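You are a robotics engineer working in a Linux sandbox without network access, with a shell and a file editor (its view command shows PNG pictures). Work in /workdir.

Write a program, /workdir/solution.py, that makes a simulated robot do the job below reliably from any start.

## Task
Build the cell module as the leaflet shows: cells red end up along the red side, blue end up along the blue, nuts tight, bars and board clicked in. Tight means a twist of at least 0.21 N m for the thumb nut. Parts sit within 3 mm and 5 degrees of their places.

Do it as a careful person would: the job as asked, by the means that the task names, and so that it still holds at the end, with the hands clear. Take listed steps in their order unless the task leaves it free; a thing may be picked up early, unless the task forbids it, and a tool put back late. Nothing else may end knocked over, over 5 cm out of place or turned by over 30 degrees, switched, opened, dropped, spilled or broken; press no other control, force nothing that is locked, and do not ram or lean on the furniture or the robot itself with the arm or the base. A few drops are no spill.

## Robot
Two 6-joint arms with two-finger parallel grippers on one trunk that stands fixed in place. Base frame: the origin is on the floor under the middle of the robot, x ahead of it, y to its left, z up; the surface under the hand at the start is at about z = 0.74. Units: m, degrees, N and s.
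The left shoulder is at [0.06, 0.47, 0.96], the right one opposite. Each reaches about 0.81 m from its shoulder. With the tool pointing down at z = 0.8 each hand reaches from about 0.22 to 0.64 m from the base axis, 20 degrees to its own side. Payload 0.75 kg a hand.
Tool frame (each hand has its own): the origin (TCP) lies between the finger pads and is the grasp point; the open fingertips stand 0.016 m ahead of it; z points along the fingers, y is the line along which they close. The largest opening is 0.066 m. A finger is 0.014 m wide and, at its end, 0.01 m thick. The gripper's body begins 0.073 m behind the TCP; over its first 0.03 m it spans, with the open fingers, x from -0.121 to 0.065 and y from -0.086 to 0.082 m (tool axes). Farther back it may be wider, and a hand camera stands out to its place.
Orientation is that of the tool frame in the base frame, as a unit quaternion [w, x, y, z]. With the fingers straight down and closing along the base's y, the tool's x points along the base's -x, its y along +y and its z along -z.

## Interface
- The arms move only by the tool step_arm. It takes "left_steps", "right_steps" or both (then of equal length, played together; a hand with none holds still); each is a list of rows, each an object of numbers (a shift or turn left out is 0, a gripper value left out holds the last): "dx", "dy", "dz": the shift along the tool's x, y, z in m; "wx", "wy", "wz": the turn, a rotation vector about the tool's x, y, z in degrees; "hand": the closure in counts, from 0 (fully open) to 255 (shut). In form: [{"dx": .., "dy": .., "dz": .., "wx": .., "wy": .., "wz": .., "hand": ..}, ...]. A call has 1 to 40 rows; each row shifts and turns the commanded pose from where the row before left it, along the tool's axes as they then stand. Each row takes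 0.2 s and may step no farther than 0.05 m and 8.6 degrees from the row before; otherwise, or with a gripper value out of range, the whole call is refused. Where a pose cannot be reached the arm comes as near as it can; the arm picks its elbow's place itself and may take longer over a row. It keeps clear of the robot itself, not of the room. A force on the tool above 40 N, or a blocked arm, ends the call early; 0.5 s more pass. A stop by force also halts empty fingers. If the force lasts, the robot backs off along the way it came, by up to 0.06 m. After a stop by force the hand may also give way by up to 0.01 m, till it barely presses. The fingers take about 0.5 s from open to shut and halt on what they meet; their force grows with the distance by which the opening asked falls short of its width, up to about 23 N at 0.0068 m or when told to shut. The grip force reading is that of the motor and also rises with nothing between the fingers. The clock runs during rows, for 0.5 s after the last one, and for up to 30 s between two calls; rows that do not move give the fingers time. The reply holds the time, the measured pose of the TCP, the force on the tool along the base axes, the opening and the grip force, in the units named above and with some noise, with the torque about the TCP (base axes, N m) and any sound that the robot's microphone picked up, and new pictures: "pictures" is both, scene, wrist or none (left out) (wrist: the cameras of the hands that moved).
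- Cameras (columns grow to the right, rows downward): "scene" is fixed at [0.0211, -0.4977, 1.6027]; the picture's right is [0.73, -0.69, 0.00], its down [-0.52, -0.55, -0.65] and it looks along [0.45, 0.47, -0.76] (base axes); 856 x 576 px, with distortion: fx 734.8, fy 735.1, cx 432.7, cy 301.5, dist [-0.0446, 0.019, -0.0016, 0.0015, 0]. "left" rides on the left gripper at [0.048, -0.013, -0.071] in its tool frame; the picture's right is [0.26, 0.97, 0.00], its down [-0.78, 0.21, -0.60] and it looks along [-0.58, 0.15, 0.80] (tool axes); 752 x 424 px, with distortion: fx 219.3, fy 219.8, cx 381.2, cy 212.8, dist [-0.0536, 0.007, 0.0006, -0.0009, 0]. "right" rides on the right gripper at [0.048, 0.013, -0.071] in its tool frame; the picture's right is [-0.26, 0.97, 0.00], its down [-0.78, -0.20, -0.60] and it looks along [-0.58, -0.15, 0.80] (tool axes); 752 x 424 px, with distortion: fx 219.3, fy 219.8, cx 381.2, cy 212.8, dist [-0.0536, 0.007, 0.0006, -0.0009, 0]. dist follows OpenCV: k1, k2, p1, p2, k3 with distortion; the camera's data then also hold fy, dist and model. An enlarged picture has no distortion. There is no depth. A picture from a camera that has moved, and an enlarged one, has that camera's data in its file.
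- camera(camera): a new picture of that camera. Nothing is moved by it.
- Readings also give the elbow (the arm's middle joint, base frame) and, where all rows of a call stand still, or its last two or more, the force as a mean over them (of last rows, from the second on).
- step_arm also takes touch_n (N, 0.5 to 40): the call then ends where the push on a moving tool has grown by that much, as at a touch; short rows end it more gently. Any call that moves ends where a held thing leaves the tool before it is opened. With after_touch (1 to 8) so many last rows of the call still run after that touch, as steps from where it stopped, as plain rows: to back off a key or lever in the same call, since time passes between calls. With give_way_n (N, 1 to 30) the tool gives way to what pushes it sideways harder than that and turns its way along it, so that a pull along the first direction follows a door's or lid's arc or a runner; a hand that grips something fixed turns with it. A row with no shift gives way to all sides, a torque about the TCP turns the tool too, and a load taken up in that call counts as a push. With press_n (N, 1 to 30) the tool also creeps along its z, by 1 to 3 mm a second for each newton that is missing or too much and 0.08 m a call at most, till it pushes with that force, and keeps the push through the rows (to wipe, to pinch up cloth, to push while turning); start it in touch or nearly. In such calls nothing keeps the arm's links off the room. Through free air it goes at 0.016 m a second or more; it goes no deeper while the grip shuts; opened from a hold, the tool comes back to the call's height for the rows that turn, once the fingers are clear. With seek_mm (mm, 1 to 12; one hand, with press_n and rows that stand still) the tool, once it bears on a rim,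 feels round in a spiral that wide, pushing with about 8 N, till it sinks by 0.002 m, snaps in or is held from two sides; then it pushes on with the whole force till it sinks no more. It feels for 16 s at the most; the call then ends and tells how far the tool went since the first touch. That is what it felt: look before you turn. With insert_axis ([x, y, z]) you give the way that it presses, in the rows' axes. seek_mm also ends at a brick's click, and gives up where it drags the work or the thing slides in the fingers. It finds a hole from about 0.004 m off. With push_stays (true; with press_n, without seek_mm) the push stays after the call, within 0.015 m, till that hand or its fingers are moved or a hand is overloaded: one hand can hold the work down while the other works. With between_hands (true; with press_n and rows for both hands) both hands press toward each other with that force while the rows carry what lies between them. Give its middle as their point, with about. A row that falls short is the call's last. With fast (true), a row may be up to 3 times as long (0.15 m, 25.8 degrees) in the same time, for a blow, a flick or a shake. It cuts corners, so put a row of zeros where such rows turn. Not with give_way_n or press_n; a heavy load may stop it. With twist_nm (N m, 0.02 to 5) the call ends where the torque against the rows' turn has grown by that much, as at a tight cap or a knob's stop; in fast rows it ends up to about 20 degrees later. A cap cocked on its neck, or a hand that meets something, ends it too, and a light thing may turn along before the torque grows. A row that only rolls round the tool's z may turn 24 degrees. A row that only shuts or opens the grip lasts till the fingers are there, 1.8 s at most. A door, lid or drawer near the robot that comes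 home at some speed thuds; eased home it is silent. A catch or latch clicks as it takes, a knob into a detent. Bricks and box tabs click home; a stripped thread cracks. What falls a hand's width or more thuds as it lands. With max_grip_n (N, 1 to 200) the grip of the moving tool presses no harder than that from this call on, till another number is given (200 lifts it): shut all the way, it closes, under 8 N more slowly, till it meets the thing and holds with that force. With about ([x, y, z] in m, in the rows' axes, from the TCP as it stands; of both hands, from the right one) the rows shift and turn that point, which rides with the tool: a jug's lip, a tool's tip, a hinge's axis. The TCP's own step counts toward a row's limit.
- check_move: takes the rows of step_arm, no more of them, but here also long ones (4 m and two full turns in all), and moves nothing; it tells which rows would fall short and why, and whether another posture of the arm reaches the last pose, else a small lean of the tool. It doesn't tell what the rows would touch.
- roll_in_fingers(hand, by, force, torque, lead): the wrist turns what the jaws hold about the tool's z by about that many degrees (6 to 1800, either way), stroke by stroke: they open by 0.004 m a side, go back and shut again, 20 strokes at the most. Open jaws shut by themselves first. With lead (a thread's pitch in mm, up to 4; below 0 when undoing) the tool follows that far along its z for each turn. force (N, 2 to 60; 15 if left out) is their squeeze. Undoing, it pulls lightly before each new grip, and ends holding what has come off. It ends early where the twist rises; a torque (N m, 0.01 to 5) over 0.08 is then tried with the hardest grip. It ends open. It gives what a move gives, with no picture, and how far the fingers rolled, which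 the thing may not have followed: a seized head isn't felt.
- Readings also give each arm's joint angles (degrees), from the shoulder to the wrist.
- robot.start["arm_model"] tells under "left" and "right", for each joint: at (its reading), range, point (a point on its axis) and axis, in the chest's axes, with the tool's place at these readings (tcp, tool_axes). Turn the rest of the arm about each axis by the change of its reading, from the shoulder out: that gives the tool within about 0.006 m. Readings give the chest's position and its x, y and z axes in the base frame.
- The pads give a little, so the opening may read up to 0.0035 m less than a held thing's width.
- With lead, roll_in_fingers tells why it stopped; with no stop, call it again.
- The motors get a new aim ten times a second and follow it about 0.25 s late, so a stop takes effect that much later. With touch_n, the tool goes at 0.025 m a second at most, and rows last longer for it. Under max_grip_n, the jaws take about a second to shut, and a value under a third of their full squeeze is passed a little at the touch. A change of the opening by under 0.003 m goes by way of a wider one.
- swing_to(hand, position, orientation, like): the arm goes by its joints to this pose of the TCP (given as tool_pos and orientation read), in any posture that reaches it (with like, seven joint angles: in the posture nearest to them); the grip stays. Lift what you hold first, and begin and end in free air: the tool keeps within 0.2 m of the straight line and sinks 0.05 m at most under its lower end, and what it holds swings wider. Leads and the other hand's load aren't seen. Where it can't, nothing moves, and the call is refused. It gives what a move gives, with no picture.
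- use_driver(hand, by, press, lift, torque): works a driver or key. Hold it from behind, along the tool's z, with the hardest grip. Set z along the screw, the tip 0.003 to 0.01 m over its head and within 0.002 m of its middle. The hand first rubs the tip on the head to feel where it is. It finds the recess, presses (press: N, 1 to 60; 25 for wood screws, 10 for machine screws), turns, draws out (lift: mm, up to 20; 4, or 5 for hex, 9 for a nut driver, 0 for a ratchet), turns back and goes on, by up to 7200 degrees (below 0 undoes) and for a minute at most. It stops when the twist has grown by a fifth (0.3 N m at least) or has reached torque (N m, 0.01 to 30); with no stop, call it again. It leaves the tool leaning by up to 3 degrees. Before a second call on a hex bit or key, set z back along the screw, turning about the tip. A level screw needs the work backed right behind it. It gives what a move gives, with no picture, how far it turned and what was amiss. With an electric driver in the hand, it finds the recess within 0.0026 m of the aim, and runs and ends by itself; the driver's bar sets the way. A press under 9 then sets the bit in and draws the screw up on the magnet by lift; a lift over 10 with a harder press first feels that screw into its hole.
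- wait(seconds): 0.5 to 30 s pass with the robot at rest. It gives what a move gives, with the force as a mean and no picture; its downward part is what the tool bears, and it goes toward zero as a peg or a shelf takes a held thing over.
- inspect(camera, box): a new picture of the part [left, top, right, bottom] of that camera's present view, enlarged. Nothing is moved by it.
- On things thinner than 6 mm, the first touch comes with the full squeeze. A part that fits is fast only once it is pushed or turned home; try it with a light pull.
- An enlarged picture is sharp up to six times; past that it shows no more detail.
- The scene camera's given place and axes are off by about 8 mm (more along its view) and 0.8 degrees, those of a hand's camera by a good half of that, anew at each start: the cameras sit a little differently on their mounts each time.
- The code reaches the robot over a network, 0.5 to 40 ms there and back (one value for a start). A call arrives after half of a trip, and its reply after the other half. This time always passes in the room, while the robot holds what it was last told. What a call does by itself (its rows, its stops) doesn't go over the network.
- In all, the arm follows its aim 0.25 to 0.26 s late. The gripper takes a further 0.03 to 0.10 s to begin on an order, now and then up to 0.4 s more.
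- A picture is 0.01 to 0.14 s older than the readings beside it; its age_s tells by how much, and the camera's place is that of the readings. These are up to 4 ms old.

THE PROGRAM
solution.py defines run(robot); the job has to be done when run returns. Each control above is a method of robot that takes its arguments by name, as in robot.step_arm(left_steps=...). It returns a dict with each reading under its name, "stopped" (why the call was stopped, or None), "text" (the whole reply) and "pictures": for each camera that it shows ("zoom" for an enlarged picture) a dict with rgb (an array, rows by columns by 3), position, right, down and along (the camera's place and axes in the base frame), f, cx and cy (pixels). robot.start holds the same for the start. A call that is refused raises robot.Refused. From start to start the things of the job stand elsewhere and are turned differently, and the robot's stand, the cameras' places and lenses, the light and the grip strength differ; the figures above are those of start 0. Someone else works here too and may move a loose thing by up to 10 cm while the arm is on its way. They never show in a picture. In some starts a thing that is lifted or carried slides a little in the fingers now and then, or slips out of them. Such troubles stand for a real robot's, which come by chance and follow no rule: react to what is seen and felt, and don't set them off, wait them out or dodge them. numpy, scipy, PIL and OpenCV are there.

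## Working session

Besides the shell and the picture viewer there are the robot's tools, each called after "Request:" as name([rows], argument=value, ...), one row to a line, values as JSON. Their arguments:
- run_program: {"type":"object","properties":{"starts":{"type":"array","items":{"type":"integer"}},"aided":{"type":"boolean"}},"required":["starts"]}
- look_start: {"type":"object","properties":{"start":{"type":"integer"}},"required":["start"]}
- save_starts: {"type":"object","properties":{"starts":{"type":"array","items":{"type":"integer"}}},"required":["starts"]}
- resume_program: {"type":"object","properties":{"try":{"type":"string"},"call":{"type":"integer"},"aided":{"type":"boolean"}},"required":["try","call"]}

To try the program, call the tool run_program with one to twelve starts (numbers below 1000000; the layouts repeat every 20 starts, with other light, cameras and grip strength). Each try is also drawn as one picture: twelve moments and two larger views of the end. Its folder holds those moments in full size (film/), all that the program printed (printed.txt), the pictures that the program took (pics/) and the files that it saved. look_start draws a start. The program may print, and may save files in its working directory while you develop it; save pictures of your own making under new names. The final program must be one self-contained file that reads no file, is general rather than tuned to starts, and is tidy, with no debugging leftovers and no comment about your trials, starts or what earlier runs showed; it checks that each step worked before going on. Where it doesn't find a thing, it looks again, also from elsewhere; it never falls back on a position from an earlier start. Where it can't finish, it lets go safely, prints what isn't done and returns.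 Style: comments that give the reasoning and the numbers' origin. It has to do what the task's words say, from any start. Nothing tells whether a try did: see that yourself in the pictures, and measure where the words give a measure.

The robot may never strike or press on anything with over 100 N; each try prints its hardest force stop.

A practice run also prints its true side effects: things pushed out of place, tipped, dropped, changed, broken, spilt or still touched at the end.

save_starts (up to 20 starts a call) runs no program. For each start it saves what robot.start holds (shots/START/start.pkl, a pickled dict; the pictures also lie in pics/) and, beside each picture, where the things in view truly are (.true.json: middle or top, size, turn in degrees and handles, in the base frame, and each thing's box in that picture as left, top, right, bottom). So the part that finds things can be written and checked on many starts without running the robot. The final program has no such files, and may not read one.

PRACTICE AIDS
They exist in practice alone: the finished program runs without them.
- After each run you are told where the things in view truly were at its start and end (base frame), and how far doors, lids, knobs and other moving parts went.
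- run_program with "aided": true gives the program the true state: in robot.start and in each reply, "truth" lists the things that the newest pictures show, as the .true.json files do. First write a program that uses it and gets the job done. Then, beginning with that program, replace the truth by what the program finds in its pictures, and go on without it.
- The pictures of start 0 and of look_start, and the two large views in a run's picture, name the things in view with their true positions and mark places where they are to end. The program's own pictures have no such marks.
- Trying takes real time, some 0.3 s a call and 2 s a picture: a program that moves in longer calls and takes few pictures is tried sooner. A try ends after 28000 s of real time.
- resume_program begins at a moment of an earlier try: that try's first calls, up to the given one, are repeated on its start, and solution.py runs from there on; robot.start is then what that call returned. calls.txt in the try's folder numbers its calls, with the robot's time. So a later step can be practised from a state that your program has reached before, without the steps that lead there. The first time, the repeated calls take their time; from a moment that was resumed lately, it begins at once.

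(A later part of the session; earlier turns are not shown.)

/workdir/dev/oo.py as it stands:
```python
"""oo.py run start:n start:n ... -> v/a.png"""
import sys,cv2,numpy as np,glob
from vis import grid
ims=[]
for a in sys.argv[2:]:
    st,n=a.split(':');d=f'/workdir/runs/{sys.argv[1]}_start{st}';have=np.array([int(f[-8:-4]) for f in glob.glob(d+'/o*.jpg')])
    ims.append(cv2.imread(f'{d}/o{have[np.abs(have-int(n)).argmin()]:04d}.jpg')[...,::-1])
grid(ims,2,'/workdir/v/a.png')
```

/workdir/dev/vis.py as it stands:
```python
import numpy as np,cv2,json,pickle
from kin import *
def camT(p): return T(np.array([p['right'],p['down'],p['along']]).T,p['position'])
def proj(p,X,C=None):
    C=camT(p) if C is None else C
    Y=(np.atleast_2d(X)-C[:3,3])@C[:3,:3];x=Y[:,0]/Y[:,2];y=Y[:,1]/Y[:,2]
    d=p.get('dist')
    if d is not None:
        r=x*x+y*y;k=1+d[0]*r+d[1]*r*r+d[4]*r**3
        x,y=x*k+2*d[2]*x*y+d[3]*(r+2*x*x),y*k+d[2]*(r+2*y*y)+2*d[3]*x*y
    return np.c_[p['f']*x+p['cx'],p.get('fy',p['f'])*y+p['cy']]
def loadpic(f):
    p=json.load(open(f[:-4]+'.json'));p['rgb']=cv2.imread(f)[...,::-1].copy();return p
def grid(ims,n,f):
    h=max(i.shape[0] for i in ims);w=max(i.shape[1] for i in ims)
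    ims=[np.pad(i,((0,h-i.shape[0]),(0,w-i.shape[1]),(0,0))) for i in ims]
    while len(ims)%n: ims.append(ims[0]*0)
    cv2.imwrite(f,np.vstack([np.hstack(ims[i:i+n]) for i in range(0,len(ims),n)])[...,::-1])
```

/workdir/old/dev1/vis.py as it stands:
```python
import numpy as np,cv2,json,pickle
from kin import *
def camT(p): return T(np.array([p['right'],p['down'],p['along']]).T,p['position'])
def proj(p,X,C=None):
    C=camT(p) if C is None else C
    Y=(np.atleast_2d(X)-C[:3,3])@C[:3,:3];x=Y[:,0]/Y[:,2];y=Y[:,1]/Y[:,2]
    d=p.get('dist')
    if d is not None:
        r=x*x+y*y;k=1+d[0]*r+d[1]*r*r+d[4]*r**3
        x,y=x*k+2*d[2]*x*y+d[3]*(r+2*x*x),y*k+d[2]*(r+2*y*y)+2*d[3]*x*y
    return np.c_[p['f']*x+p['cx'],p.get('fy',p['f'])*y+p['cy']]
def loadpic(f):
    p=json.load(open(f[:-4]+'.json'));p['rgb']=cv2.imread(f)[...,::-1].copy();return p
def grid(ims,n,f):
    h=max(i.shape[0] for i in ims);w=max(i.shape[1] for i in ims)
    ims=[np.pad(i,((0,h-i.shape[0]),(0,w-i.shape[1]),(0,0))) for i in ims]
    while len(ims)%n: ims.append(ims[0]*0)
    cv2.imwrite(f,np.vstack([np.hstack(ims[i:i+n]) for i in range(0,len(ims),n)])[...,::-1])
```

```bash
cd /workdir; cat src/p2_shapes.py
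```

```text
# ---------------------------------------------------------------- shapes of the parts

WOOD, RED, BLUE, GOLD, GREEN, PAD, BLACK, SLATE, GREY, METAL, WHITE, COPPER, DOT, HIDDEN, BORE = range(15)


class Shape:
    """A part as boxes (colour, x0, x1, y0, y1, z0, z1), upright cylinders (colour, x, y, r, z0, z1)
    and bores (x, y, r, z0, z1) through them, all given in mm, with its origin under its middle."""

    def __init__(self, boxes=(), cylinders=(), bores=()):
        boxes = np.array(boxes, float).reshape(-1, 7)
        cylinders = np.array(cylinders, float).reshape(-1, 6)
        self.colours = np.r_[boxes[:, 0], cylinders[:, 0]].astype(int)
        self.low = np.minimum(boxes[:, 1::2], boxes[:, 2::2]) * MM
        self.high = np.maximum(boxes[:, 1::2], boxes[:, 2::2]) * MM
        self.cylinders = cylinders[:, 1:] * MM
        self.bores = np.array(bores, float).reshape(-1, 5) * MM
        self.points, self.tangents, self.tints = self._edges()
        self.skin = self.edges_from((1, 0.3, 0))[0]
        self.middle = (self.points.min(0) + self.points.max(0)) / 2
        self.radius = norm(self.points - self.middle, axis=1).max() + MM

    def _edges(self):
        points, tangents, tints = [], [], []
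        for low, high, colour in zip(self.low, self.high, self.colours):
            for axis in range(3):
                n = int(np.clip((high[axis] - low[axis]) / (3 * MM), 2, 24))
                for ends in itertools.product((low, high), repeat=2):
                    p = np.empty((n, 3))
                    p[:, axis] = low[axis] + (high[axis] - low[axis]) * (np.arange(n) + 0.5) / n
                    for k in (0, 1):
                        p[:, (axis + 1 + k) % 3] = ends[k][(axis + 1 + k) % 3]
                    points.append(p)
                    tangents.append(np.tile(EYE[axis], (n, 1)))
                    tints += [colour] * n
        colours = [*self.colours[len(self.low):], *[METAL] * len(self.bores)]
        for (x, y, r, z0, z1), colour in zip(np.r_[self.cylinders, self.bores], colours):
            a = np.linspace(0, 2 * np.pi, 28 if r > 8 * MM else 12, endpoint=False) + 0.1
            for z in (z0, z1) if z1 - z0 > 0.5 * MM else (z1,):
                points.append(np.c_[x + r * np.cos(a), y + r * np.sin(a), z + 0 * a])
                tangents.append(np.c_[-np.sin(a), np.cos(a), 0 * a])
                tints += [colour] * len(a)
        return np.concatenate(points), np.concatenate(tangents), np.array(tints)

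    def edges_from(self, eye):
        """Points and tangents on the fixed edges and on the cylinders' outlines as seen from eye."""
        points, tangents = [self.points], [self.tangents]
        for x, y, r, z0, z1 in self.cylinders:
            away = np.hypot(eye[0] - x, eye[1] - y)
            n = int((z1 - z0) / (2.5 * MM))
            if n and away > 1.05 * r:
                z = z0 + (z1 - z0) * (np.arange(n) + 0.5) / n
                for side in (-1, 1):
                    a = np.arctan2(eye[1] - y, eye[0] - x) + side * np.arccos(r / away)
                    points.append(np.c_[x + r * np.cos(a) + 0 * z, y + r * np.sin(a) + 0 * z, z])
                    tangents.append(np.tile(UP, (n, 1)))
        return np.concatenate(points), np.concatenate(tangents)

    @staticmethod
    def _span_in_cylinders(rows, eye, rays):
        ox, oy = eye[0] - rows[:, 0], eye[1] - rows[:, 1]
        a = rays[:, :1] ** 2 + rays[:, 1:2] ** 2
        b = rays[:, :1] * ox + rays[:, 1:2] * oy
        root = np.sqrt(np.maximum(b * b - a * (ox * ox + oy * oy - rows[:, 2] ** 2), 0))
        t0, t1 = (rows[:, 3] - eye[2]) / rays[:, 2:], (rows[:, 4] - eye[2]) / rays[:, 2:]
        return (np.maximum((-b - root) / a, np.minimum(t0, t1)),
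                np.minimum((-b + root) / a, np.maximum(t0, t1)))

    def cast(self, eye, rays):
        """Distance (inf for a miss) and colour of the first surface along each unit ray."""
        rays = np.where(np.abs(rays) < 1e-7, 1e-7, rays)
        enter, leave = self._span_in_cylinders(self.cylinders, eye, rays)
        if len(self.low):
            t0, t1 = (self.low - eye) / rays[:, None], (self.high - eye) / rays[:, None]
            enter = np.c_[np.minimum(t0, t1).max(2), enter]
            leave = np.c_[np.maximum(t0, t1).min(2), leave]
        for start, end in zip(*(t.T for t in self._span_in_cylinders(self.bores, eye, rays))):
            k = np.flatnonzero(end > start)
            inside = (enter[k] > start[k, None] - 1e-6) & (enter[k] < end[k, None])
            enter[k] = np.where(inside, end[k, None], enter[k])
        enter[(enter > leave - 1e-7) | (enter < 0)] = np.inf
        nearest = enter.argmin(1)
        return enter[np.arange(len(rays)), nearest], self.colours[nearest]

    def distance(self, points):
        """How far each point lies outside the part (bores count as solid)."""
        p = points[:, None]
        c = self.cylinders
        to_boxes = norm(np.maximum(np.maximum(self.low - p, p - self.high), 0), axis=2)
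        to_cylinders = np.hypot(np.maximum(norm(p[..., :2] - c[:, :2], axis=2) - c[:, 2], 0),
                                np.maximum(np.maximum(c[:, 3] - p[..., 2], p[..., 2] - c[:, 4]), 0))
        return np.c_[to_boxes, to_cylinders].min(1)


SIDES = (-1, 1)
POLES = ((-1, RED), (1, BLUE))
SOCKETS_X, SOCKETS_Y, STUDS_X, FRAMES_Y, DOT_PITCH = (-39, -13, 13, 39), 24, 70, 27.5, 13.33


def bar_shape(colour):
    """Upright faces of copper mirror what is near: the bar's sole the table, and its post the knob."""
    return Shape([(WOOD, -50, 50, -7, 7, 0, 3), (colour, -50, 50, -7, 7, 3, 10.3)],
                 [(colour, 0, 0, 6.4, 10.3, 24.8), (HIDDEN, 0, 0, 2.9, 24.8, 30.5), (COPPER, 0, 0, 2.9, 30.5, 30.6)])


# Sizes as measured on enlarged pictures of the parts. The holders have their red side at -y.
SHAPES = {
    "holder": Shape(
        [(METAL, -85, 85, -45, 45, 0, 5.7)]
        + [(BLACK, -52, 52, s * 10.4, s * 38, 5.7, 18.8) for s in SIDES]
        + [(BLACK, s * 50.5, s * 56, -10.4, 10.4, 5.7, 18.8) for s in SIDES]
        + [(c, -52, 52, s * 38, s * 44.5, 5.7, 18.8) for s, c in POLES],
        [(METAL, s * STUDS_X, 0, 3.9, 5.7, 96) for s in SIDES],
        [(x, s * SOCKETS_Y, 11, 5.7, 18.8) for s in SIDES for x in SOCKETS_X]),
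    "top": Shape(
        [(WHITE, -57.6, 57.6, -38.8, 38.8, 8, 12.9), (HIDDEN, -52, 52, -37.3, 37.3, 0, 8),
         (WHITE, -82, 82, -14, 14, 8, 12.9), (WHITE, -25, 25, -6.8, 6.8, 12.9, 31.6),
         (HIDDEN, -20.8, 20.8, -2.2, 2.2, 31.6, 31.7)]
        + [(c, -53.4, 53.4, s * y, s * (y + 3), 12.9, 17.7) for s, c in POLES for y in (17, 35)]
        + [(c, t * 50.4, t * 53.4, s * 20, s * 35, 12.9, 17.7) for s, c in POLES for t in SIDES],
        [], [(s * STUDS_X, 0, 4.5, 8, 12.9) for s in SIDES]),
    "rack": Shape([(SLATE, -100, 100, -55, 55, 0, 21.7)], [],
                  [(x, s * 27.5, 11.7, 5, 21.7) for x in (-75, -25, 25, 75) for s in SIDES]),
    # An A3 card; it is known by the plan of the module that is printed at its lower right.
    "leaflet": Shape(
        [(HIDDEN, -210, 210, 0, 299, -3, 0), (WHITE, 12, 186, 4, 84, 0, 0.05), (GREY, 34, 164, 10, 77, 0, 0.1),
         (RED, 60, 138.5, 11, 30, 0, 0.2), (BLUE, 60, 138.5, 57, 76, 0, 0.2)],
        [(GOLD, x, 43.5, 12, 0, 0.2) for x in (46.8, 151.8)]),
    # The strip's bevels and upright faces mirror what is near: the pads, and lower down the table.
    "strip": Shape(
        [(WOOD, -50, 50, -10, 10, 0, 18), (HIDDEN, -50, 50, -10, 10, 18, 43), (METAL, -49, 49, -9, 9, 43, 44)]
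        + [(PAD, -48, 48, s * 10, s * 12.4, 18, 39.8) for s in SIDES],
        [(DOT, i * DOT_PITCH, 0, 3.4, 44, 44.1) for i in range(-3, 4)]),
    "red bar": bar_shape(RED),
    "blue bar": bar_shape(BLUE),
    "board": Shape([(GREEN, -20, 20, -2, 2, 0, 35.3), (HIDDEN, -8, 8, -3.6, 3.6, 17.5, 30.5)]),
    "stand": Shape([(SLATE, -34, 34, -20, 20, 0, 4.9)]
                   + [(SLATE, -26, 26, s * 2.5, s * 8, 4.9, 15) for s in SIDES]
                   + [(SLATE, s * 20.5, s * 26, -2.5, 2.5, 4.9, 15) for s in SIDES]),
    "nut": Shape([], [(GOLD, 0, 0, 15.2, 5.4, 18.4), (GOLD, 0, 0, 8.6, 0, 5.4),
                      (BORE, 0, 0, 4.4, 18.4, 18.5), (BORE, 0, 0, 4.4, -0.1, 0)]),
    "cell": Shape([], [(BLUE, 0, 0, 10.35, 0.3, 13.2), (GREY, 0, 0, 10.35, 13.2, 56.5), (RED, 0, 0, 10.35, 56.5, 69.7),
                       (METAL, 0, 0, 4.6, 69.7, 69.8), (METAL, 0, 0, 7, 0.2, 0.3)]),
}
# From nearby, a cell's bare chamfers show as well.
CLOSE_UPS = {"cell": Shape([], [
    (BLUE, 0, 0, 10.45, 1, 13.2), (GREY, 0, 0, 10.45, 13.2, 56.5), (RED, 0, 0, 10.45, 56.5, 69),
    (GREY, 0, 0, 10.4, 0.8, 69.2), (GREY, 0, 0, 9.85, 0.3, 69.7),
    (BLUE, 0, 0, 9.2, 0, 0.3), (GREY, 0, 0, 7, -0.1, 0), (RED, 0, 0, 9.2, 69.7, 70), (GREY, 0, 0, 4.6, 70, 70.1)])}
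# A face that lies upwards shows its own colours. The board's chip and the strip's band of bare metal
# tell their two edges apart; the strip's edges are those of its pad, whatever the metal round it mirrors.
FALLEN = {
    "board": Shape([(GREEN, -20, 20, -2, 2, 0, 35.3), (SLATE, -8, 8, -3.6, 3.6, 17.5, 30.5),
                    (HIDDEN, -17.5, 17.5, -2.1, 2.1, -0.1, 8)]),
    "strip": Shape([(WOOD, -50, 50, -10, 10, 0, 44), (HIDDEN, -49, 49, -10.1, 10.1, 0.5, 13),
                    (METAL, -46, 46, -10.2, 10.2, 1.5, 12.5)]
                   + [(PAD, -48, 48, s * 10, s * 12, 16, 40) for s in SIDES]),
}
# Rows of like features also fit one place along.
PITCHES = {"strip": DOT_PITCH * MM}
LONG = ("holder", "top", "strip", "red bar", "blue bar")
COUNTS = {kind: {"cell": 8, "nut": 2}.get(kind, 1) for kind in SHAPES}
ROUND = ("cell", "nut")
HOUSINGS = ("rack", "stand")
CARRIED = ("strip", "cell", "top", "nut", "red bar", "blue bar", "board")
CELL_LENGTH = 70 * MM
RACK_FLOOR = 5 * MM
BACKDROP = Shape([(GREY, -900, 900, -900, 900, 0, 1)])
COLLAR = Shape([(SLATE, -30, 30, -15, 15, 0, 15)])


def shape_of(kind, where):
    return FALLEN[kind] if kind in FALLEN and abs(where[2, 1]) > 0.6 else SHAPES[kind]


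def lying(rotation, height):
    return pose(rotation, (0, 0, height * MM))


# The ways a part can rest on the table, the one in which it is laid out first, each with the colour
# that gives it away and a point (mm, in the part's frame) where that colour shows from above.
RESTS = {
    "leaflet": [(lying(rx(60 * DEG), 2), BLUE, (99, 66, 0))],
    "holder": [(shift(), RED, (0, -41, 19))],
    "top": [(shift(), RED, (0, -36, 18))],
    "rack": [(shift(), SLATE, (0, 0, 22))],
    "strip": [(shift(), PAD, (0, 11, 36)), (lying(rx(90 * DEG), 12), PAD, (0, 12, 28))],
    "red bar": [(shift(), RED, (25, 0, 10)), (lying(rx(90 * DEG), 7), RED, (25, 7, 7))],
    "blue bar": [(shift(), BLUE, (25, 0, 10)), (lying(rx(90 * DEG), 7), BLUE, (25, 7, 7))],
    "board": [(lying(EYE, 6), GREEN, (14, 0, 33)), (lying(rx(90 * DEG), 3.5), GREEN, (14, 2, 18))],
    "nut": [(shift(), GOLD, (0, 0, 18)), (lying(rx(180 * DEG), 18.5), GOLD, (0, 0, 5)),
            (lying(rx(90 * DEG), 15.2), GOLD, (0, 14, 12))],
    "cell": [(shift(), RED, (0, 0, 68)), (lying(rx(180 * DEG), 70), BLUE, (0, 0, 2)),
             (lying(rx(90 * DEG), 10.5), RED, (0, 8, 63))],
}
```

```bash
cd /workdir; ls runs/026_start116 | grep -v -E '^(o|s|ck)[0-9]' ; cat runs/026_start116/printed.txt; grep -E "DROP|TROUBLE|SEATED|SKIP|searched|recognised|END|thud|clear|shove" runs/026_start116/log.txt | cut -c1-170
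```

```text
calls.txt
film
film.png
log.txt
pics
printed.txt
solution.py
spy.txt
DROP strip 0.15 (593.3 133.4 781.9)
  !#39 heard: thud
39 t=106 TROUBLE the strip slipped out of the left hand
51 t=120 recognised strip 1.992
51 t=120 searched []
SEATED strip
SEATED cell
DROP cell 0.08 (315.5 363.4 808.8)
  !#130 heard: thud
130 t=240 TROUBLE the cell slipped out of the left hand
143 t=257 recognised cell 1.913
143 t=257 searched []
SEATED cell
SEATED cell
SEATED cell
SEATED cell
SEATED cell
SEATED cell
417 t=688 TROUBLE the cell wasn't between the fingers
436 t=739 recognised cell 1.833
436 t=739 searched []
436 t=739 clear cell 1.316 (351.9 -56.2 781.6)
DROP cell 0.15 (351.8 -55.4 808.4)
  !#447 heard: thud
447 t=771 TROUBLE the cell slipped out of the right hand
470 t=827 recognised cell 1.828
470 t=827 searched []
470 t=827 clear cell 0.8861 (305.3 -82.6 783.5)
SEATED cell
DROP top 0.15 (371.3 -273.9 787.2)
  !#543 heard: thud
543 t=956 TROUBLE the top slipped out of the right hand
555 t=972 recognised top 1.961
555 t=972 searched []
SEATED top
DROP nut 0.15 (521.6 -385.3 776.9)
  !#601 heard: thud
601 t=1041 TROUBLE the nut slipped out of the right hand
613 t=1056 recognised nut 1.954
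613 t=1056 searched []
SEATED nut
DROP nut 0.08 (521.8 -387.1 778.3)
656 t=1118 TROUBLE the nut slipped out of the right hand
669 t=1134 recognised nut 1.967
669 t=1134 searched []
SEATED nut
DROP red bar 0.11 (433.9 -79.3 779.7)
723 t=1207 TROUBLE the red bar slipped out of the right hand
736 t=1224 recognised red bar 1.996
736 t=1224 searched []
SEATED red bar
DROP blue bar 0.002 (553.0 -258.4 780.8)
773 t=1286 TROUBLE the blue bar slipped out of the right hand
786 t=1314 recognised blue bar 1.803
786 t=1314 searched []
SEATED blue bar
DROP board 0.11 (560.0 5.0 791.9)
865 t=1462 TROUBLE the board slipped out of the right hand
882 t=1495 recognised board 1.875
882 t=1495 searched []
886 t=1534 TROUBLE there was no room for the fingers beside the board
896 t=1548 TROUBLE the board wasn't between the fingers
911 t=1583 recognised board 1.864
911 t=1583 searched []
SEATED board
END 3 cpu 351
```

```bash
cd /workdir; for s in 101 103 109; do echo == $s; cat runs/026_start$s/printed.txt; grep -E "DROP|TROUBLE|SEATED|SKIP|searched|recognised|END|thud|clear|shove" runs/026_start$s/log.txt | cut -c1-150; done
```

```text
== 101
DROP strip 0.08 (560.0 -172.4 788.5)
43 t=119 TROUBLE the strip slipped out of the right hand
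56 t=137 recognised strip 1.942
56 t=137 searched []
SEATED strip
SEATED cell
SEATED cell
DROP cell 0.002 (274.6 186.4 804.5)
172 t=293 TROUBLE the cell slipped out of the left hand
185 t=314 recognised cell 1.893
185 t=314 searched []
SEATED cell
SEATED cell
SEATED cell
SEATED cell
SEATED cell
401 t=657 TROUBLE the cell was no longer where it had been seen
DROP cell 0.14 (279.6 185.7 803.5)
  !#413 heard: thud, thud
413 t=676 TROUBLE the cell slipped out of the left hand
438 t=738 recognised cell 1.783
438 t=738 searched []
438 t=738 clear cell 0.9919 (299.9 88.3 782.0)
SEATED cell
506 t=854 TROUBLE the right arm was stopped: stopped in row 5 (right hand): the held thing left the tool; the commanded pose is now the measured one
519 t=873 recognised top 1.949
519 t=873 searched []
DROP top 0.08 (339.2 -264.8 787.7)
530 t=896 TROUBLE the top slipped out of the right hand
543 t=916 recognised top 1.95
543 t=916 searched []
SEATED top
DROP nut 0.11 (435.9 127.6 775.7)
592 t=997 TROUBLE the nut slipped out of the left hand
605 t=1014 recognised nut 1.952
605 t=1014 searched []
SEATED nut
DROP nut 0.14 (410.4 -36.6 776.1)
  !#648 heard: thud
648 t=1080 TROUBLE the nut slipped out of the right hand
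660 t=1096 recognised nut 1.925
660 t=1096 searched []
SEATED nut
DROP red bar 0.08 (443.8 -198.5 785.6)
702 t=1155 TROUBLE the red bar slipped out of the right hand
715 t=1172 recognised red bar 2.005
715 t=1172 searched []
SEATED red bar
DROP blue bar 0.08 (532.1 -266.7 784.1)
753 t=1234 TROUBLE the blue bar slipped out of the right hand
766 t=1251 recognised blue bar 2.009
766 t=1251 searched []
SEATED blue bar
DROP board 0.15 (494.5 -31.7 791.3)
  !#802 heard: thud
802 t=1308 TROUBLE the board slipped out of the right hand
814 t=1324 recognised board 1.959
814 t=1324 searched []
SEATED board
END 3 cpu 262
== 103
DROP strip 0.08 (547.1 75.1 779.6)
39 t=103 TROUBLE the strip slipped out of the left hand
52 t=119 recognised strip 1.969
52 t=119 searched []
SEATED strip
SEATED cell
SEATED cell
DROP cell 0.14 (410.7 69.0 807.0)
  !#224 heard: thud
224 t=358 TROUBLE the cell slipped out of the right hand
249 t=419 recognised cell 1.89
249 t=419 searched []
SEATED cell
DROP cell 0.002 (426.3 294.4 805.4)
295 t=497 TROUBLE the cell slipped out of the left hand
308 t=515 recognised cell 1.643
319 t=539 recognised cell 1.655
319 t=539 searched []
357 t=627 searched []
SEATED cell
SEATED cell
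SEATED cell
SEATED cell
538 t=924 TROUBLE the cell was no longer where it had been seen
550 t=940 recognised cell 1.873
550 t=940 searched []
550 t=940 clear cell inf (392.8 42.5 756.8)
550 t=940 TROUBLE the cell lies where no hand can get at it
561 t=960 recognised cell 1.867
561 t=960 searched []
561 t=960 clear cell inf (393.1 41.9 756.8)
561 t=960 TROUBLE the cell lies where no hand can get at it
572 t=981 recognised cell 1.846
572 t=981 searched []
572 t=981 clear cell inf (393.4 41.5 756.8)
572 t=981 TROUBLE the cell lies where no hand can get at it
584 t=1015 recognised cell 1.484
584 t=1015 searched []
584 t=1015 clear cell 3.086 (405.9 -191.6 781.5)
SEATED cell
DROP top 0.11 (407.8 -468.2 787.9)
629 t=1088 TROUBLE the top slipped out of the right hand
642 t=1105 recognised top 1.947
642 t=1105 searched []
SEATED top
DROP nut 0.15 (536.0 -159.6 774.8)
  !#691 heard: thud
691 t=1185 TROUBLE the nut slipped out of the right hand
703 t=1202 recognised nut 1.926
703 t=1202 searched []
729 t=1244 searched []
SEATED nut
DROP nut 0.11 (535.0 -160.5 775.3)
771 t=1298 TROUBLE the nut slipped out of the right hand
784 t=1315 recognised nut 1.495
784 t=1315 searched []
SEATED nut
DROP red bar 0.15 (592.9 -431.4 782.6)
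  !#826 heard: thud
826 t=1388 TROUBLE the red bar slipped out of the right hand
838 t=1402 recognised red bar 2.005
838 t=1402 searched []
SEATED red bar
DROP blue bar 0.08 (439.8 -304.4 785.4)
875 t=1460 TROUBLE the blue bar slipped out of the right hand
888 t=1479 recognised blue bar 1.994
888 t=1479 searched []
SEATED blue bar
DROP board 0.002 (609.2 -184.7 790.4)
926 t=1545 TROUBLE the board slipped out of the right hand
939 t=1563 recognised board 1.898
939 t=1563 searched []
SEATED board
END 3 cpu 311
== 109
DROP strip 0.15 (511.0 45.1 787.1)
  !#42 heard: thud
42 t=114 TROUBLE the strip slipped out of the left hand
56 t=133 recognised strip 1.972
56 t=133 searched []
62 t=162 TROUBLE the strip was no longer where it had been seen
75 t=192 recognised strip 1.967
75 t=192 searched []
87 t=221 TROUBLE the left arm was stopped: stopped in row 9 (left hand): the held thing left the tool; the commanded pose is now the measured one
100 t=253 recognised strip 1.823
100 t=253 searched []
100 t=253 clear strip inf (630.6 102.2 752.5)
100 t=253 shove strip left -0.848 (630.6 102.2 752.5) (664.0 165.2 775.6) (-48.0 -83.1 0.0)
121 t=300 recognised strip 1.825
121 t=300 searched []
145 t=352 TROUBLE the strip wasn't between the fingers
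177 t=457 recognised top 1.36
177 t=457 searched []
SEATED strip
SEATED cell
SEATED cell
SEATED cell
DROP cell 0.11 (364.5 308.4 806.8)
  !#370 heard: thud
370 t=758 TROUBLE the cell slipped out of the left hand
382 t=775 recognised cell 1.801
382 t=775 searched []
SEATED cell
DROP cell 0.14 (372.2 189.2 810.7)
  !#426 heard: thud
426 t=856 TROUBLE the cell slipped out of the left hand
438 t=872 recognised cell 1.867
438 t=872 searched []
SEATED cell
SEATED cell
SEATED cell
582 t=1128 TROUBLE the cell was no longer where it had been seen
594 t=1145 recognised cell 1.836
594 t=1145 searched []
605 t=1173 TROUBLE the left arm was stopped: stopped in row 11 (left hand): the held thing left the tool; the commanded pose is now the measured one
  !#606 heard: thud, thud
625 t=1224 recognised cell 1.688
625 t=1224 searched []
625 t=1224 clear cell 4.289 (285.2 -43.4 780.2)
SEATED cell
657 t=1280 clear top inf (686.4 -124.9 755.9)
657 t=1280 TROUBLE the top lies where no hand can get at it
709 t=1479 recognised top 1.389
709 t=1479 searched []
709 t=1479 clear top inf (677.7 -64.8 755.9)
709 t=1479 TROUBLE the top lies where no hand can get at it
721 t=1530 recognised top 1.405
721 t=1530 searched []
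721 t=1530 clear top inf (674.3 -84.8 755.9)
721 t=1530 TROUBLE the top lies where no hand can get at it
766 t=1713 recognised top 1.962
766 t=1713 searched []
DROP top 0.08 (311.9 -352.6 788.5)
777 t=1737 TROUBLE the top slipped out of the right hand
790 t=1754 recognised top 1.96
790 t=1754 searched []
SEATED top
DROP nut 0.08 (476.5 -71.6 775.6)
837 t=1826 TROUBLE the nut slipped out of the right hand
850 t=1844 recognised nut 1.764
850 t=1844 searched []
SEATED nut
DROP nut 0.002 (474.6 -72.7 772.7)
893 t=1911 TROUBLE the nut slipped out of the right hand
906 t=1929 recognised nut 1.665
906 t=1929 searched []
SEATED nut
DROP red bar 0.11 (405.2 -352.3 785.0)
949 t=1996 TROUBLE the red bar slipped out of the right hand
962 t=2013 recognised red bar 1.999
962 t=2013 searched []
SEATED red bar
DROP blue bar 0.002 (503.9 -266.1 783.4)
1000 t=2073 TROUBLE the blue bar slipped out of the right hand
1013 t=2092 recognised blue bar 2.004
1013 t=2092 searched []
SEATED blue bar
DROP board 0.002 (563.4 -104.5 795.1)
1051 t=2149 TROUBLE the board slipped out of the right hand
1064 t=2172 recognised board 1.797
1064 t=2172 searched []
SEATED board
END 3 cpu 855
```

```bash
cd /workdir; dev/W 026 101 395 470 230; python dev/oo.py 026 101:416 101:432 101:436 101:438
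```

```text
396 t=640 left [1.8 -1.3 0.1|-0.4 -1.3 0.0] verdict 3 0
SEATED cell
396 t=640 fetch cell left 0 cost 7.713 (351.7 273.7 779.6)
   look#401 4 cell=0.00/0.26/1.0 +cell=0.92/1.01/1.0 ('GONE', ['cell'])
401 t=657 TROUBLE the cell was no longer where it had been seen
402 t=658 fetch cell left 0 cost 7.695 (279.4 185.9 775.1)
   look#405 11 cell=0.57/0.95/1.0 
410 t=670 took cell [-0.8 -0.8 0.3|0.1 0.1 0.1] 0.0198
   look#412 2 cell=0.92/1.00/0.7 
DROP cell 0.14 (279.6 185.7 803.5)
  !#413 heard: thud, thud
413 t=676 TROUBLE the cell slipped out of the left hand
   TRUTH cell[0.137, 0.133, 0.056] t90 y71.0
   ranked#416 cell x1 1.23S(307.9 -12.0 770.5)t139 y-131 1.20S(302.8 91.6 788.6)t5 y-115
   look#420 7 strip=0.93/0.25/0.3 
   ranked#426 cell x3 1.05S(303.1 7.2 782.6)t3 y37 1.03S(312.7 46.8 802.5)t115 y-33 1.00S(295.9 24.3 783.7)t36 y37 0.83S(340.5 8.4 764.1)t56 y-91
   ranked#429 cell x1 1.34S(324.1 106.9 810.1)t116 y-90 1.27S(327.3 100.8 837.0)t71 y-72
   ranked#438 cell x3 1.78S(299.9 88.3 782.0)t3 y-55 1.56S(346.5 91.1 782.5)t178 y-53 1.53S(346.7 90.8 782.3)t178 y-9 1.47S(297.6 87.0 781.1)t2 y152
438 t=738 recognised cell 1.783
438 t=738 searched []
438 t=738 clear cell 0.9919 (299.9 88.3 782.0)
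   look#441 10 cell=0.62/0.61/0.7 cell=0.52/0.81/0.7 cell=0.67/0.65/0.6 +cell=0.84/0.90/0.5 
446 t=761 took cell [-0.3 -0.8 -0.0|-0.2 0.0 -0.0] 0.0199
   look#448 6 cell=0.00/0.37/0.3 cell=0.87/0.92/0.2 
448 t=763 deliver left 0 inf inf
   look#451 cell=0.80/0.67/0.8
   look#453 cell=0.75/0.91/0.6
   look#455 cell=0.84/0.86/0.7
458 t=785 took cell [-0.1 -0.6 0.4|0.0 -0.1 0.0] 0.02
461 t=794 deliver right 0 1.147 inf
   look#464 12 leaflet=0.69/0.65/0.2 cell=0.07/0.34/0.2 cell=0.64/0.83/0.2 cell=0.97/0.98/0.7 
   look#467 10 cell=0.91/0.97/0.8 
468 t=808 above [0.5 -0.0 19.1|-0.2 -0.0 -0.2]
```

View /workdir/v/a.png

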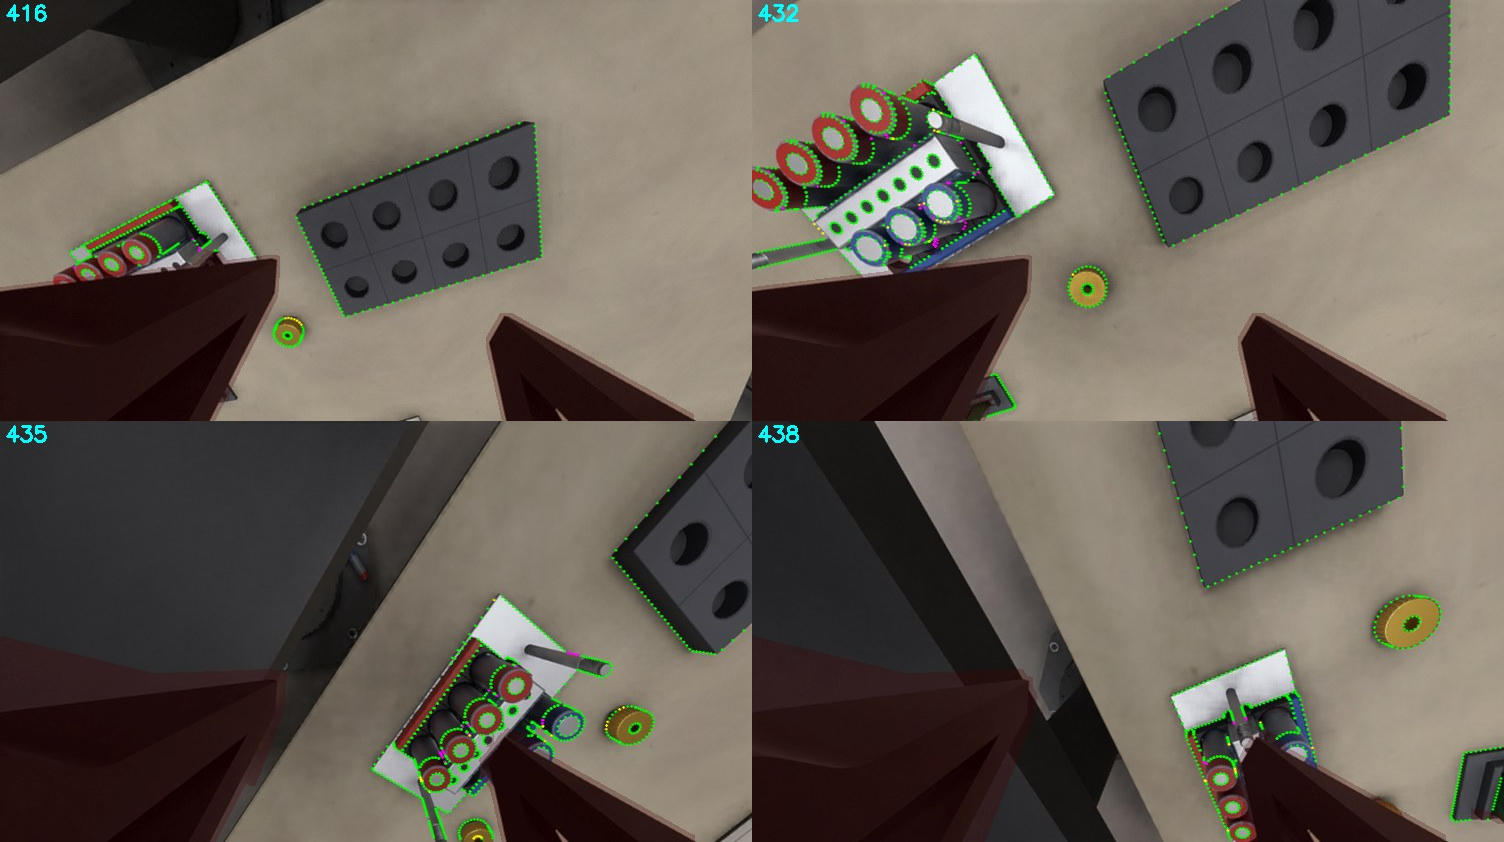

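```bash
cd /workdir; dev/W 026 103 530 590 230; python dev/oo.py 026 103:538 103:546 103:548 103:550 103:561 103:584
```

```text
   look#533 10 cell=0.69/0.74/0.5 
533 t=909 left [0.8 -0.8 0.6|-0.2 -0.7 0.0] verdict 3 0
SEATED cell
533 t=909 fetch cell left 0 cost 7.29 (427.0 115.9 780.0)
   look#538 3 cell=0.00/0.38/1.0 ('GONE', ['cell'])
538 t=924 TROUBLE the cell was no longer where it had been seen
   ranked#541 cell x1 1.82R(393.2 40.3 755.7)t90 y-43 1.21R(412.0 -230.5 775.0)t180 y0
   ranked#550 cell x3 1.87R(392.8 42.5 756.8)t90 y-42 1.00R(369.2 30.7 779.9)t0 y0 0.99R(369.4 30.9 779.9)t0 y-0 0.98R(369.5 30.8 779.9)t0 y0
550 t=940 recognised cell 1.873
550 t=940 searched []
550 t=940 clear cell inf (392.8 42.5 756.8)
550 t=940 TROUBLE the cell lies where no hand can get at it
   ranked#552 cell x1 1.82R(394.7 42.3 755.7)t90 y-42 1.10R(432.0 -190.0 775.0)t180 y0
   ranked#561 cell x3 1.87R(393.1 41.9 756.8)t90 y-42 1.85R(393.1 41.5 756.8)t90 y-42 0.93R(368.1 33.2 779.9)t0 y-0 0.93R(369.1 31.4 779.8)t0 y-8
561 t=960 recognised cell 1.867
561 t=960 searched []
561 t=960 clear cell inf (393.1 41.9 756.8)
561 t=960 TROUBLE the cell lies where no hand can get at it
   ranked#563 cell x1 1.81R(394.6 42.5 755.7)t90 y-42 1.11R(445.8 -241.1 775.0)t180 y0
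   ranked#572 cell x3 1.85R(393.4 41.5 756.8)t90 y-42 1.83R(393.4 40.7 756.7)t90 y-42 0.92R(368.8 31.6 779.8)t0 y-0 0.91R(369.0 32.1 779.8)t0 y0
572 t=981 recognised cell 1.846
572 t=981 searched []
572 t=981 clear cell inf (393.4 41.5 756.8)
572 t=981 TROUBLE the cell lies where no hand can get at it
   ranked#574 cell x1 1.98R(428.1 -180.8 774.9)t180 y-0 1.82R(394.4 42.6 755.7)t90 y-42
   look#578 10 cell=0.69/0.76/0.7 cell=0.54/0.75/0.7 
   look#584 11 cell=0.50/0.84/0.8 cell=0.70/0.80/0.8 
   ranked#584 cell x3 1.48S(405.9 -191.6 781.5)t175 y18 1.42S(382.3 -202.8 780.8)t176 y6 1.35S(356.4 -169.5 780.2)t5 y9 1.29S(404.6 -133.1 778.4)t18 y-81
584 t=1015 recognised cell 1.484
584 t=1015 searched []
584 t=1015 clear cell 3.086 (405.9 -191.6 781.5)
   look#587 11 cell=0.68/0.84/0.7 cell=0.53/0.81/0.8 cell=0.51/0.77/0.9 cell=0.68/0.73/0.9 cell=0.50/0.85/0.2 cell=0.51/0.77/0.7 
   look#589 11 cell=0.66/0.90/0.6 cell=0.26/0.64/0.2 cell=0.69/0.60/0.5 
```

View /workdir/v/a.png

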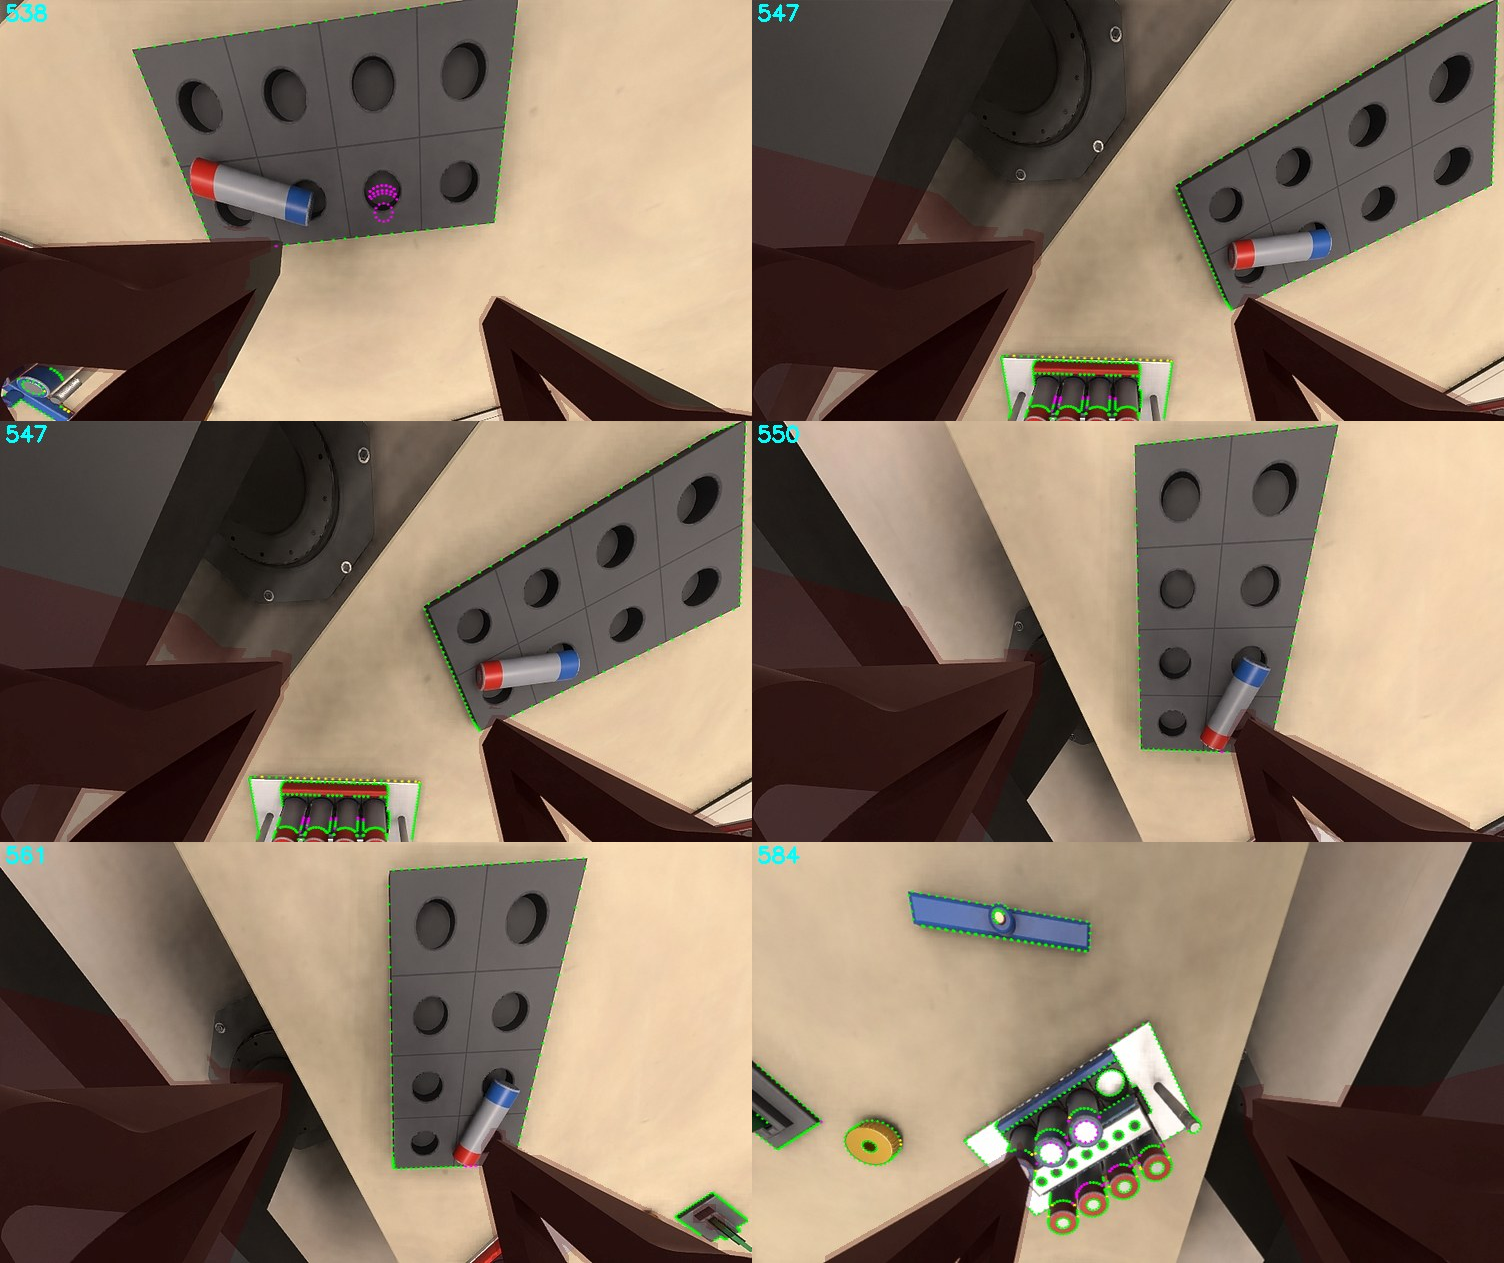

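```bash
cd /workdir; grep -E "DROP|TROUBLE|SEATED|SKIP|searched|recognised|END|thud|clear|shove|TRUTH|took|fetch|deliver" runs/026_start107/log.txt | cut -c1-190 | sed -n 1,120p
```

```text
28 t=81 fetch strip right -16 cost 4.144 (553.3 -128.3 762.4)
38 t=108 took strip [2.1 -2.8 -3.3|0.6 0.3 0.0] 0.0247
DROP strip 0.11 (551.4 -131.6 780.9)
41 t=114 TROUBLE the strip slipped out of the right hand
   TRUTH strip[0.534, -0.148, 0.752] t90 y-34.0
54 t=133 recognised strip 1.792
54 t=133 searched []
54 t=133 fetch strip right 0 cost 14.76 (526.8 -153.3 752.7)
62 t=178 took strip [-0.5 -0.2 0.1|0.2 0.0 -0.3] 0.0434
64 t=180 deliver right 0 inf inf
74 t=201 took strip [-0.1 -0.6 0.8|-0.3 -0.0 -0.2] 0.0244
77 t=212 deliver left 24 inf 10.69
92 t=232 fetch strip left -16 cost 4.173 (521.3 239.5 762.0)
102 t=248 took strip [-0.6 1.4 -1.7|-0.2 -0.3 0.3] 0.0244
104 t=250 deliver left -16 4.446 9.003
SEATED strip
126 t=279 fetch cell right 16 cost 2.902 (378.7 55.4 779.9)
137 t=309 took cell [-0.3 -1.3 0.5|0.0 0.1 0.2] 0.0197
DROP cell 0.15 (377.2 54.3 806.5)
140 t=315 TROUBLE the cell slipped out of the right hand
153 t=345 recognised cell 1.846
153 t=345 searched []
153 t=345 fetch cell right 16 cost 3.071 (379.0 56.2 780.0)
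162 t=372 took cell [-0.9 -0.1 -1.7|-0.3 -0.0 0.1] 0.0202
164 t=374 deliver right 16 3.678 inf
SEATED cell
187 t=403 fetch cell left 16 cost 3.863 (367.1 104.3 780.1)
197 t=428 took cell [-0.1 1.2 -0.4|-0.3 0.0 -0.4] 0.0197
199 t=430 deliver left 16 8.224 6.326
212 t=450 fetch cell right 8 cost 2.085 (461.2 -30.8 775.1)
222 t=479 took cell [-0.1 0.2 0.5|-0.1 0.2 -0.1] 0.02
224 t=480 deliver right 8 1.864 inf
SEATED cell
247 t=506 fetch cell left 16 cost 2.831 (420.7 116.5 779.9)
257 t=528 took cell [-0.9 0.5 -0.4|-0.0 -0.1 -0.1] 0.02
259 t=530 deliver left 16 2.93 inf
SEATED cell
283 t=558 fetch cell left -8 cost 2.628 (398.1 213.9 779.9)
292 t=574 took cell [0.4 -0.7 -0.2|0.1 0.1 0.1] 0.02
294 t=575 deliver left -8 2.811 inf
SEATED cell
316 t=604 fetch cell left 0 cost 6.851 (336.2 240.6 775.3)
325 t=623 took cell [0.6 -0.2 0.5|0.0 0.1 -0.2] 0.0198
327 t=624 deliver left 0 inf inf
337 t=646 took cell [0.7 0.2 0.2|-0.1 -0.0 -0.2] 0.0201
340 t=654 deliver right 0 0.9488 inf
SEATED cell
362 t=679 fetch cell left 0 cost 7.255 (355.9 152.8 780.0)
372 t=702 took cell [-0.8 -0.6 -0.2|0.2 -0.3 0.1] 0.02
DROP cell 0.11 (356.4 152.4 810.7)
375 t=708 TROUBLE the cell slipped out of the left hand
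   TRUTH cell[0.232, 0.123, 0.751] t90 y-13.0
387 t=723 recognised cell 1.812
387 t=723 searched []
387 t=723 fetch cell left 0 cost 7.247 (409.4 165.2 779.8)
395 t=742 took cell [0.2 -0.6 -0.1|0.2 -0.0 0.1] 0.0202
397 t=744 deliver left 0 inf inf
407 t=766 took cell [0.3 0.7 -0.1|-0.2 0.1 0.2] 0.0196
410 t=774 deliver right 0 1.275 inf
SEATED cell
432 t=798 fetch cell left 32 cost 10.3 (568.8 -2.9 775.1)
443 t=827 took cell [-0.4 0.2 -0.7|-0.1 0.1 0.0] 0.0202
445 t=828 deliver left 32 inf inf
455 t=849 took cell [1.0 0.4 0.5|-0.0 0.2 0.1] 0.0195
458 t=856 deliver right 0 1.185 inf
SEATED cell
480 t=880 fetch cell left -90 cost 16.31 (230.6 123.3 750.1)
491 t=905 took cell [-0.1 -0.2 13.0|0.3 -0.0 0.1] 0
492 t=906 TROUBLE the cell wasn't between the fingers
   TRUTH cell[0.231, 0.123, 0.751] t90 y-13.0
504 t=924 recognised cell 1.779
504 t=924 searched []
504 t=924 fetch cell left 90 cost 16.86 (229.3 123.3 750.1)
513 t=954 took cell [-2.8 2.5 18.2|-1.2 -1.4 0.1] 0.0003
514 t=955 TROUBLE the cell wasn't between the fingers
   TRUTH cell[0.247, 0.119, 0.751] t90 y-13.0
526 t=976 recognised cell 1.815
526 t=976 searched []
526 t=976 fetch cell left 52 cost 19.9 (245.6 119.1 750.1)
535 t=999 took cell [32.5 -25.7 26.5|2.2 10.1 4.4] 0
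536 t=1000 TROUBLE the cell wasn't between the fingers
548 t=1021 recognised cell 1.79
548 t=1021 searched []
548 t=1021 fetch cell left 52 cost 18.98 (245.4 119.2 750.2)
557 t=1048 took cell [78.8 -57.3 42.2|-3.8 19.3 2.0] 0
558 t=1049 TROUBLE the cell wasn't between the fingers
567 t=1057 TROUBLE the left arm was stopped: stopped in row 3 (left hand): the force on the tool passed its limit at 48 N (the readings are from after the stop) (hand on the robot's body); t
SKIP cell the left arm was stopped: stopped in row 3 (left hand): the force on the tool passed its limit at 48 N (the readings are from after the stop) (hand on the robot's body); the comman
599 t=1112 recognised cell 1.77
599 t=1112 searched []
599 t=1112 clear cell 1.214 (421.1 -93.9 782.2)
607 t=1135 took cell [-1.1 -1.2 -1.3|0.2 -0.0 -0.0] 0.02
DROP cell 0.08 (420.6 -93.7 810.2)
610 t=1141 TROUBLE the cell slipped out of the right hand
653 t=1242 recognised cell 1.808
653 t=1242 searched []
653 t=1242 clear cell 1.262 (350.8 -96.7 783.3)
661 t=1267 took cell [-0.7 -0.0 0.1|0.0 0.0 -0.1] 0.0198
676 t=1288 fetch top right 0 cost 0.3764 (336.3 -489.0 756.0)
685 t=1302 took top [-0.3 -0.0 -0.3|0.0 0.1 -0.2] 0.0502
687 t=1304 deliver right 0 0.2099 inf
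SEATED top
711 t=1332 fetch nut right 0 cost 0.08683 (397.3 -354.7 749.7)
720 t=1348 took nut [0.9 0.5 -0.1|-0.1 0.2 0.1] 0.0287
DROP nut 0.14 (397.9 -354.7 779.6)
  !#723 heard: thud / stops so far: 1, the hardest at 48 N
723 t=1354 TROUBLE the nut slipped out of the right hand
   TRUTH nut[0.579, -0.302, 0.749] t0 y-42.0 nut[0.404, -0.353, 0.749] t0 y177.0
736 t=1372 recognised nut 1.845
736 t=1372 searched []
736 t=1372 fetch nut right 0 cost 0.1179 (397.0 -354.1 749.2)
744 t=1390 took nut [1.3 -0.9 0.4|-0.2 -0.0 0.3] 0.029
746 t=1392 deliver right 0 0.02649 inf
SEATED nut
766 t=1415 fetch nut right 0 cost 0.3491 (571.8 -305.9 749.1)
775 t=1432 took nut [-1.1 1.0 -1.0|-0.4 -0.2 0.2] 0.0293
DROP nut 0.11 (571.7 -307.3 776.0)
778 t=1438 TROUBLE the nut slipped out of the right hand
   TRUTH nut[0.578, -0.303, 0.749] t0 y-42.0 nut[0.433, -0.13, 0.838] t0 y-122.0
792 t=1456 recognised nut 1.948
```

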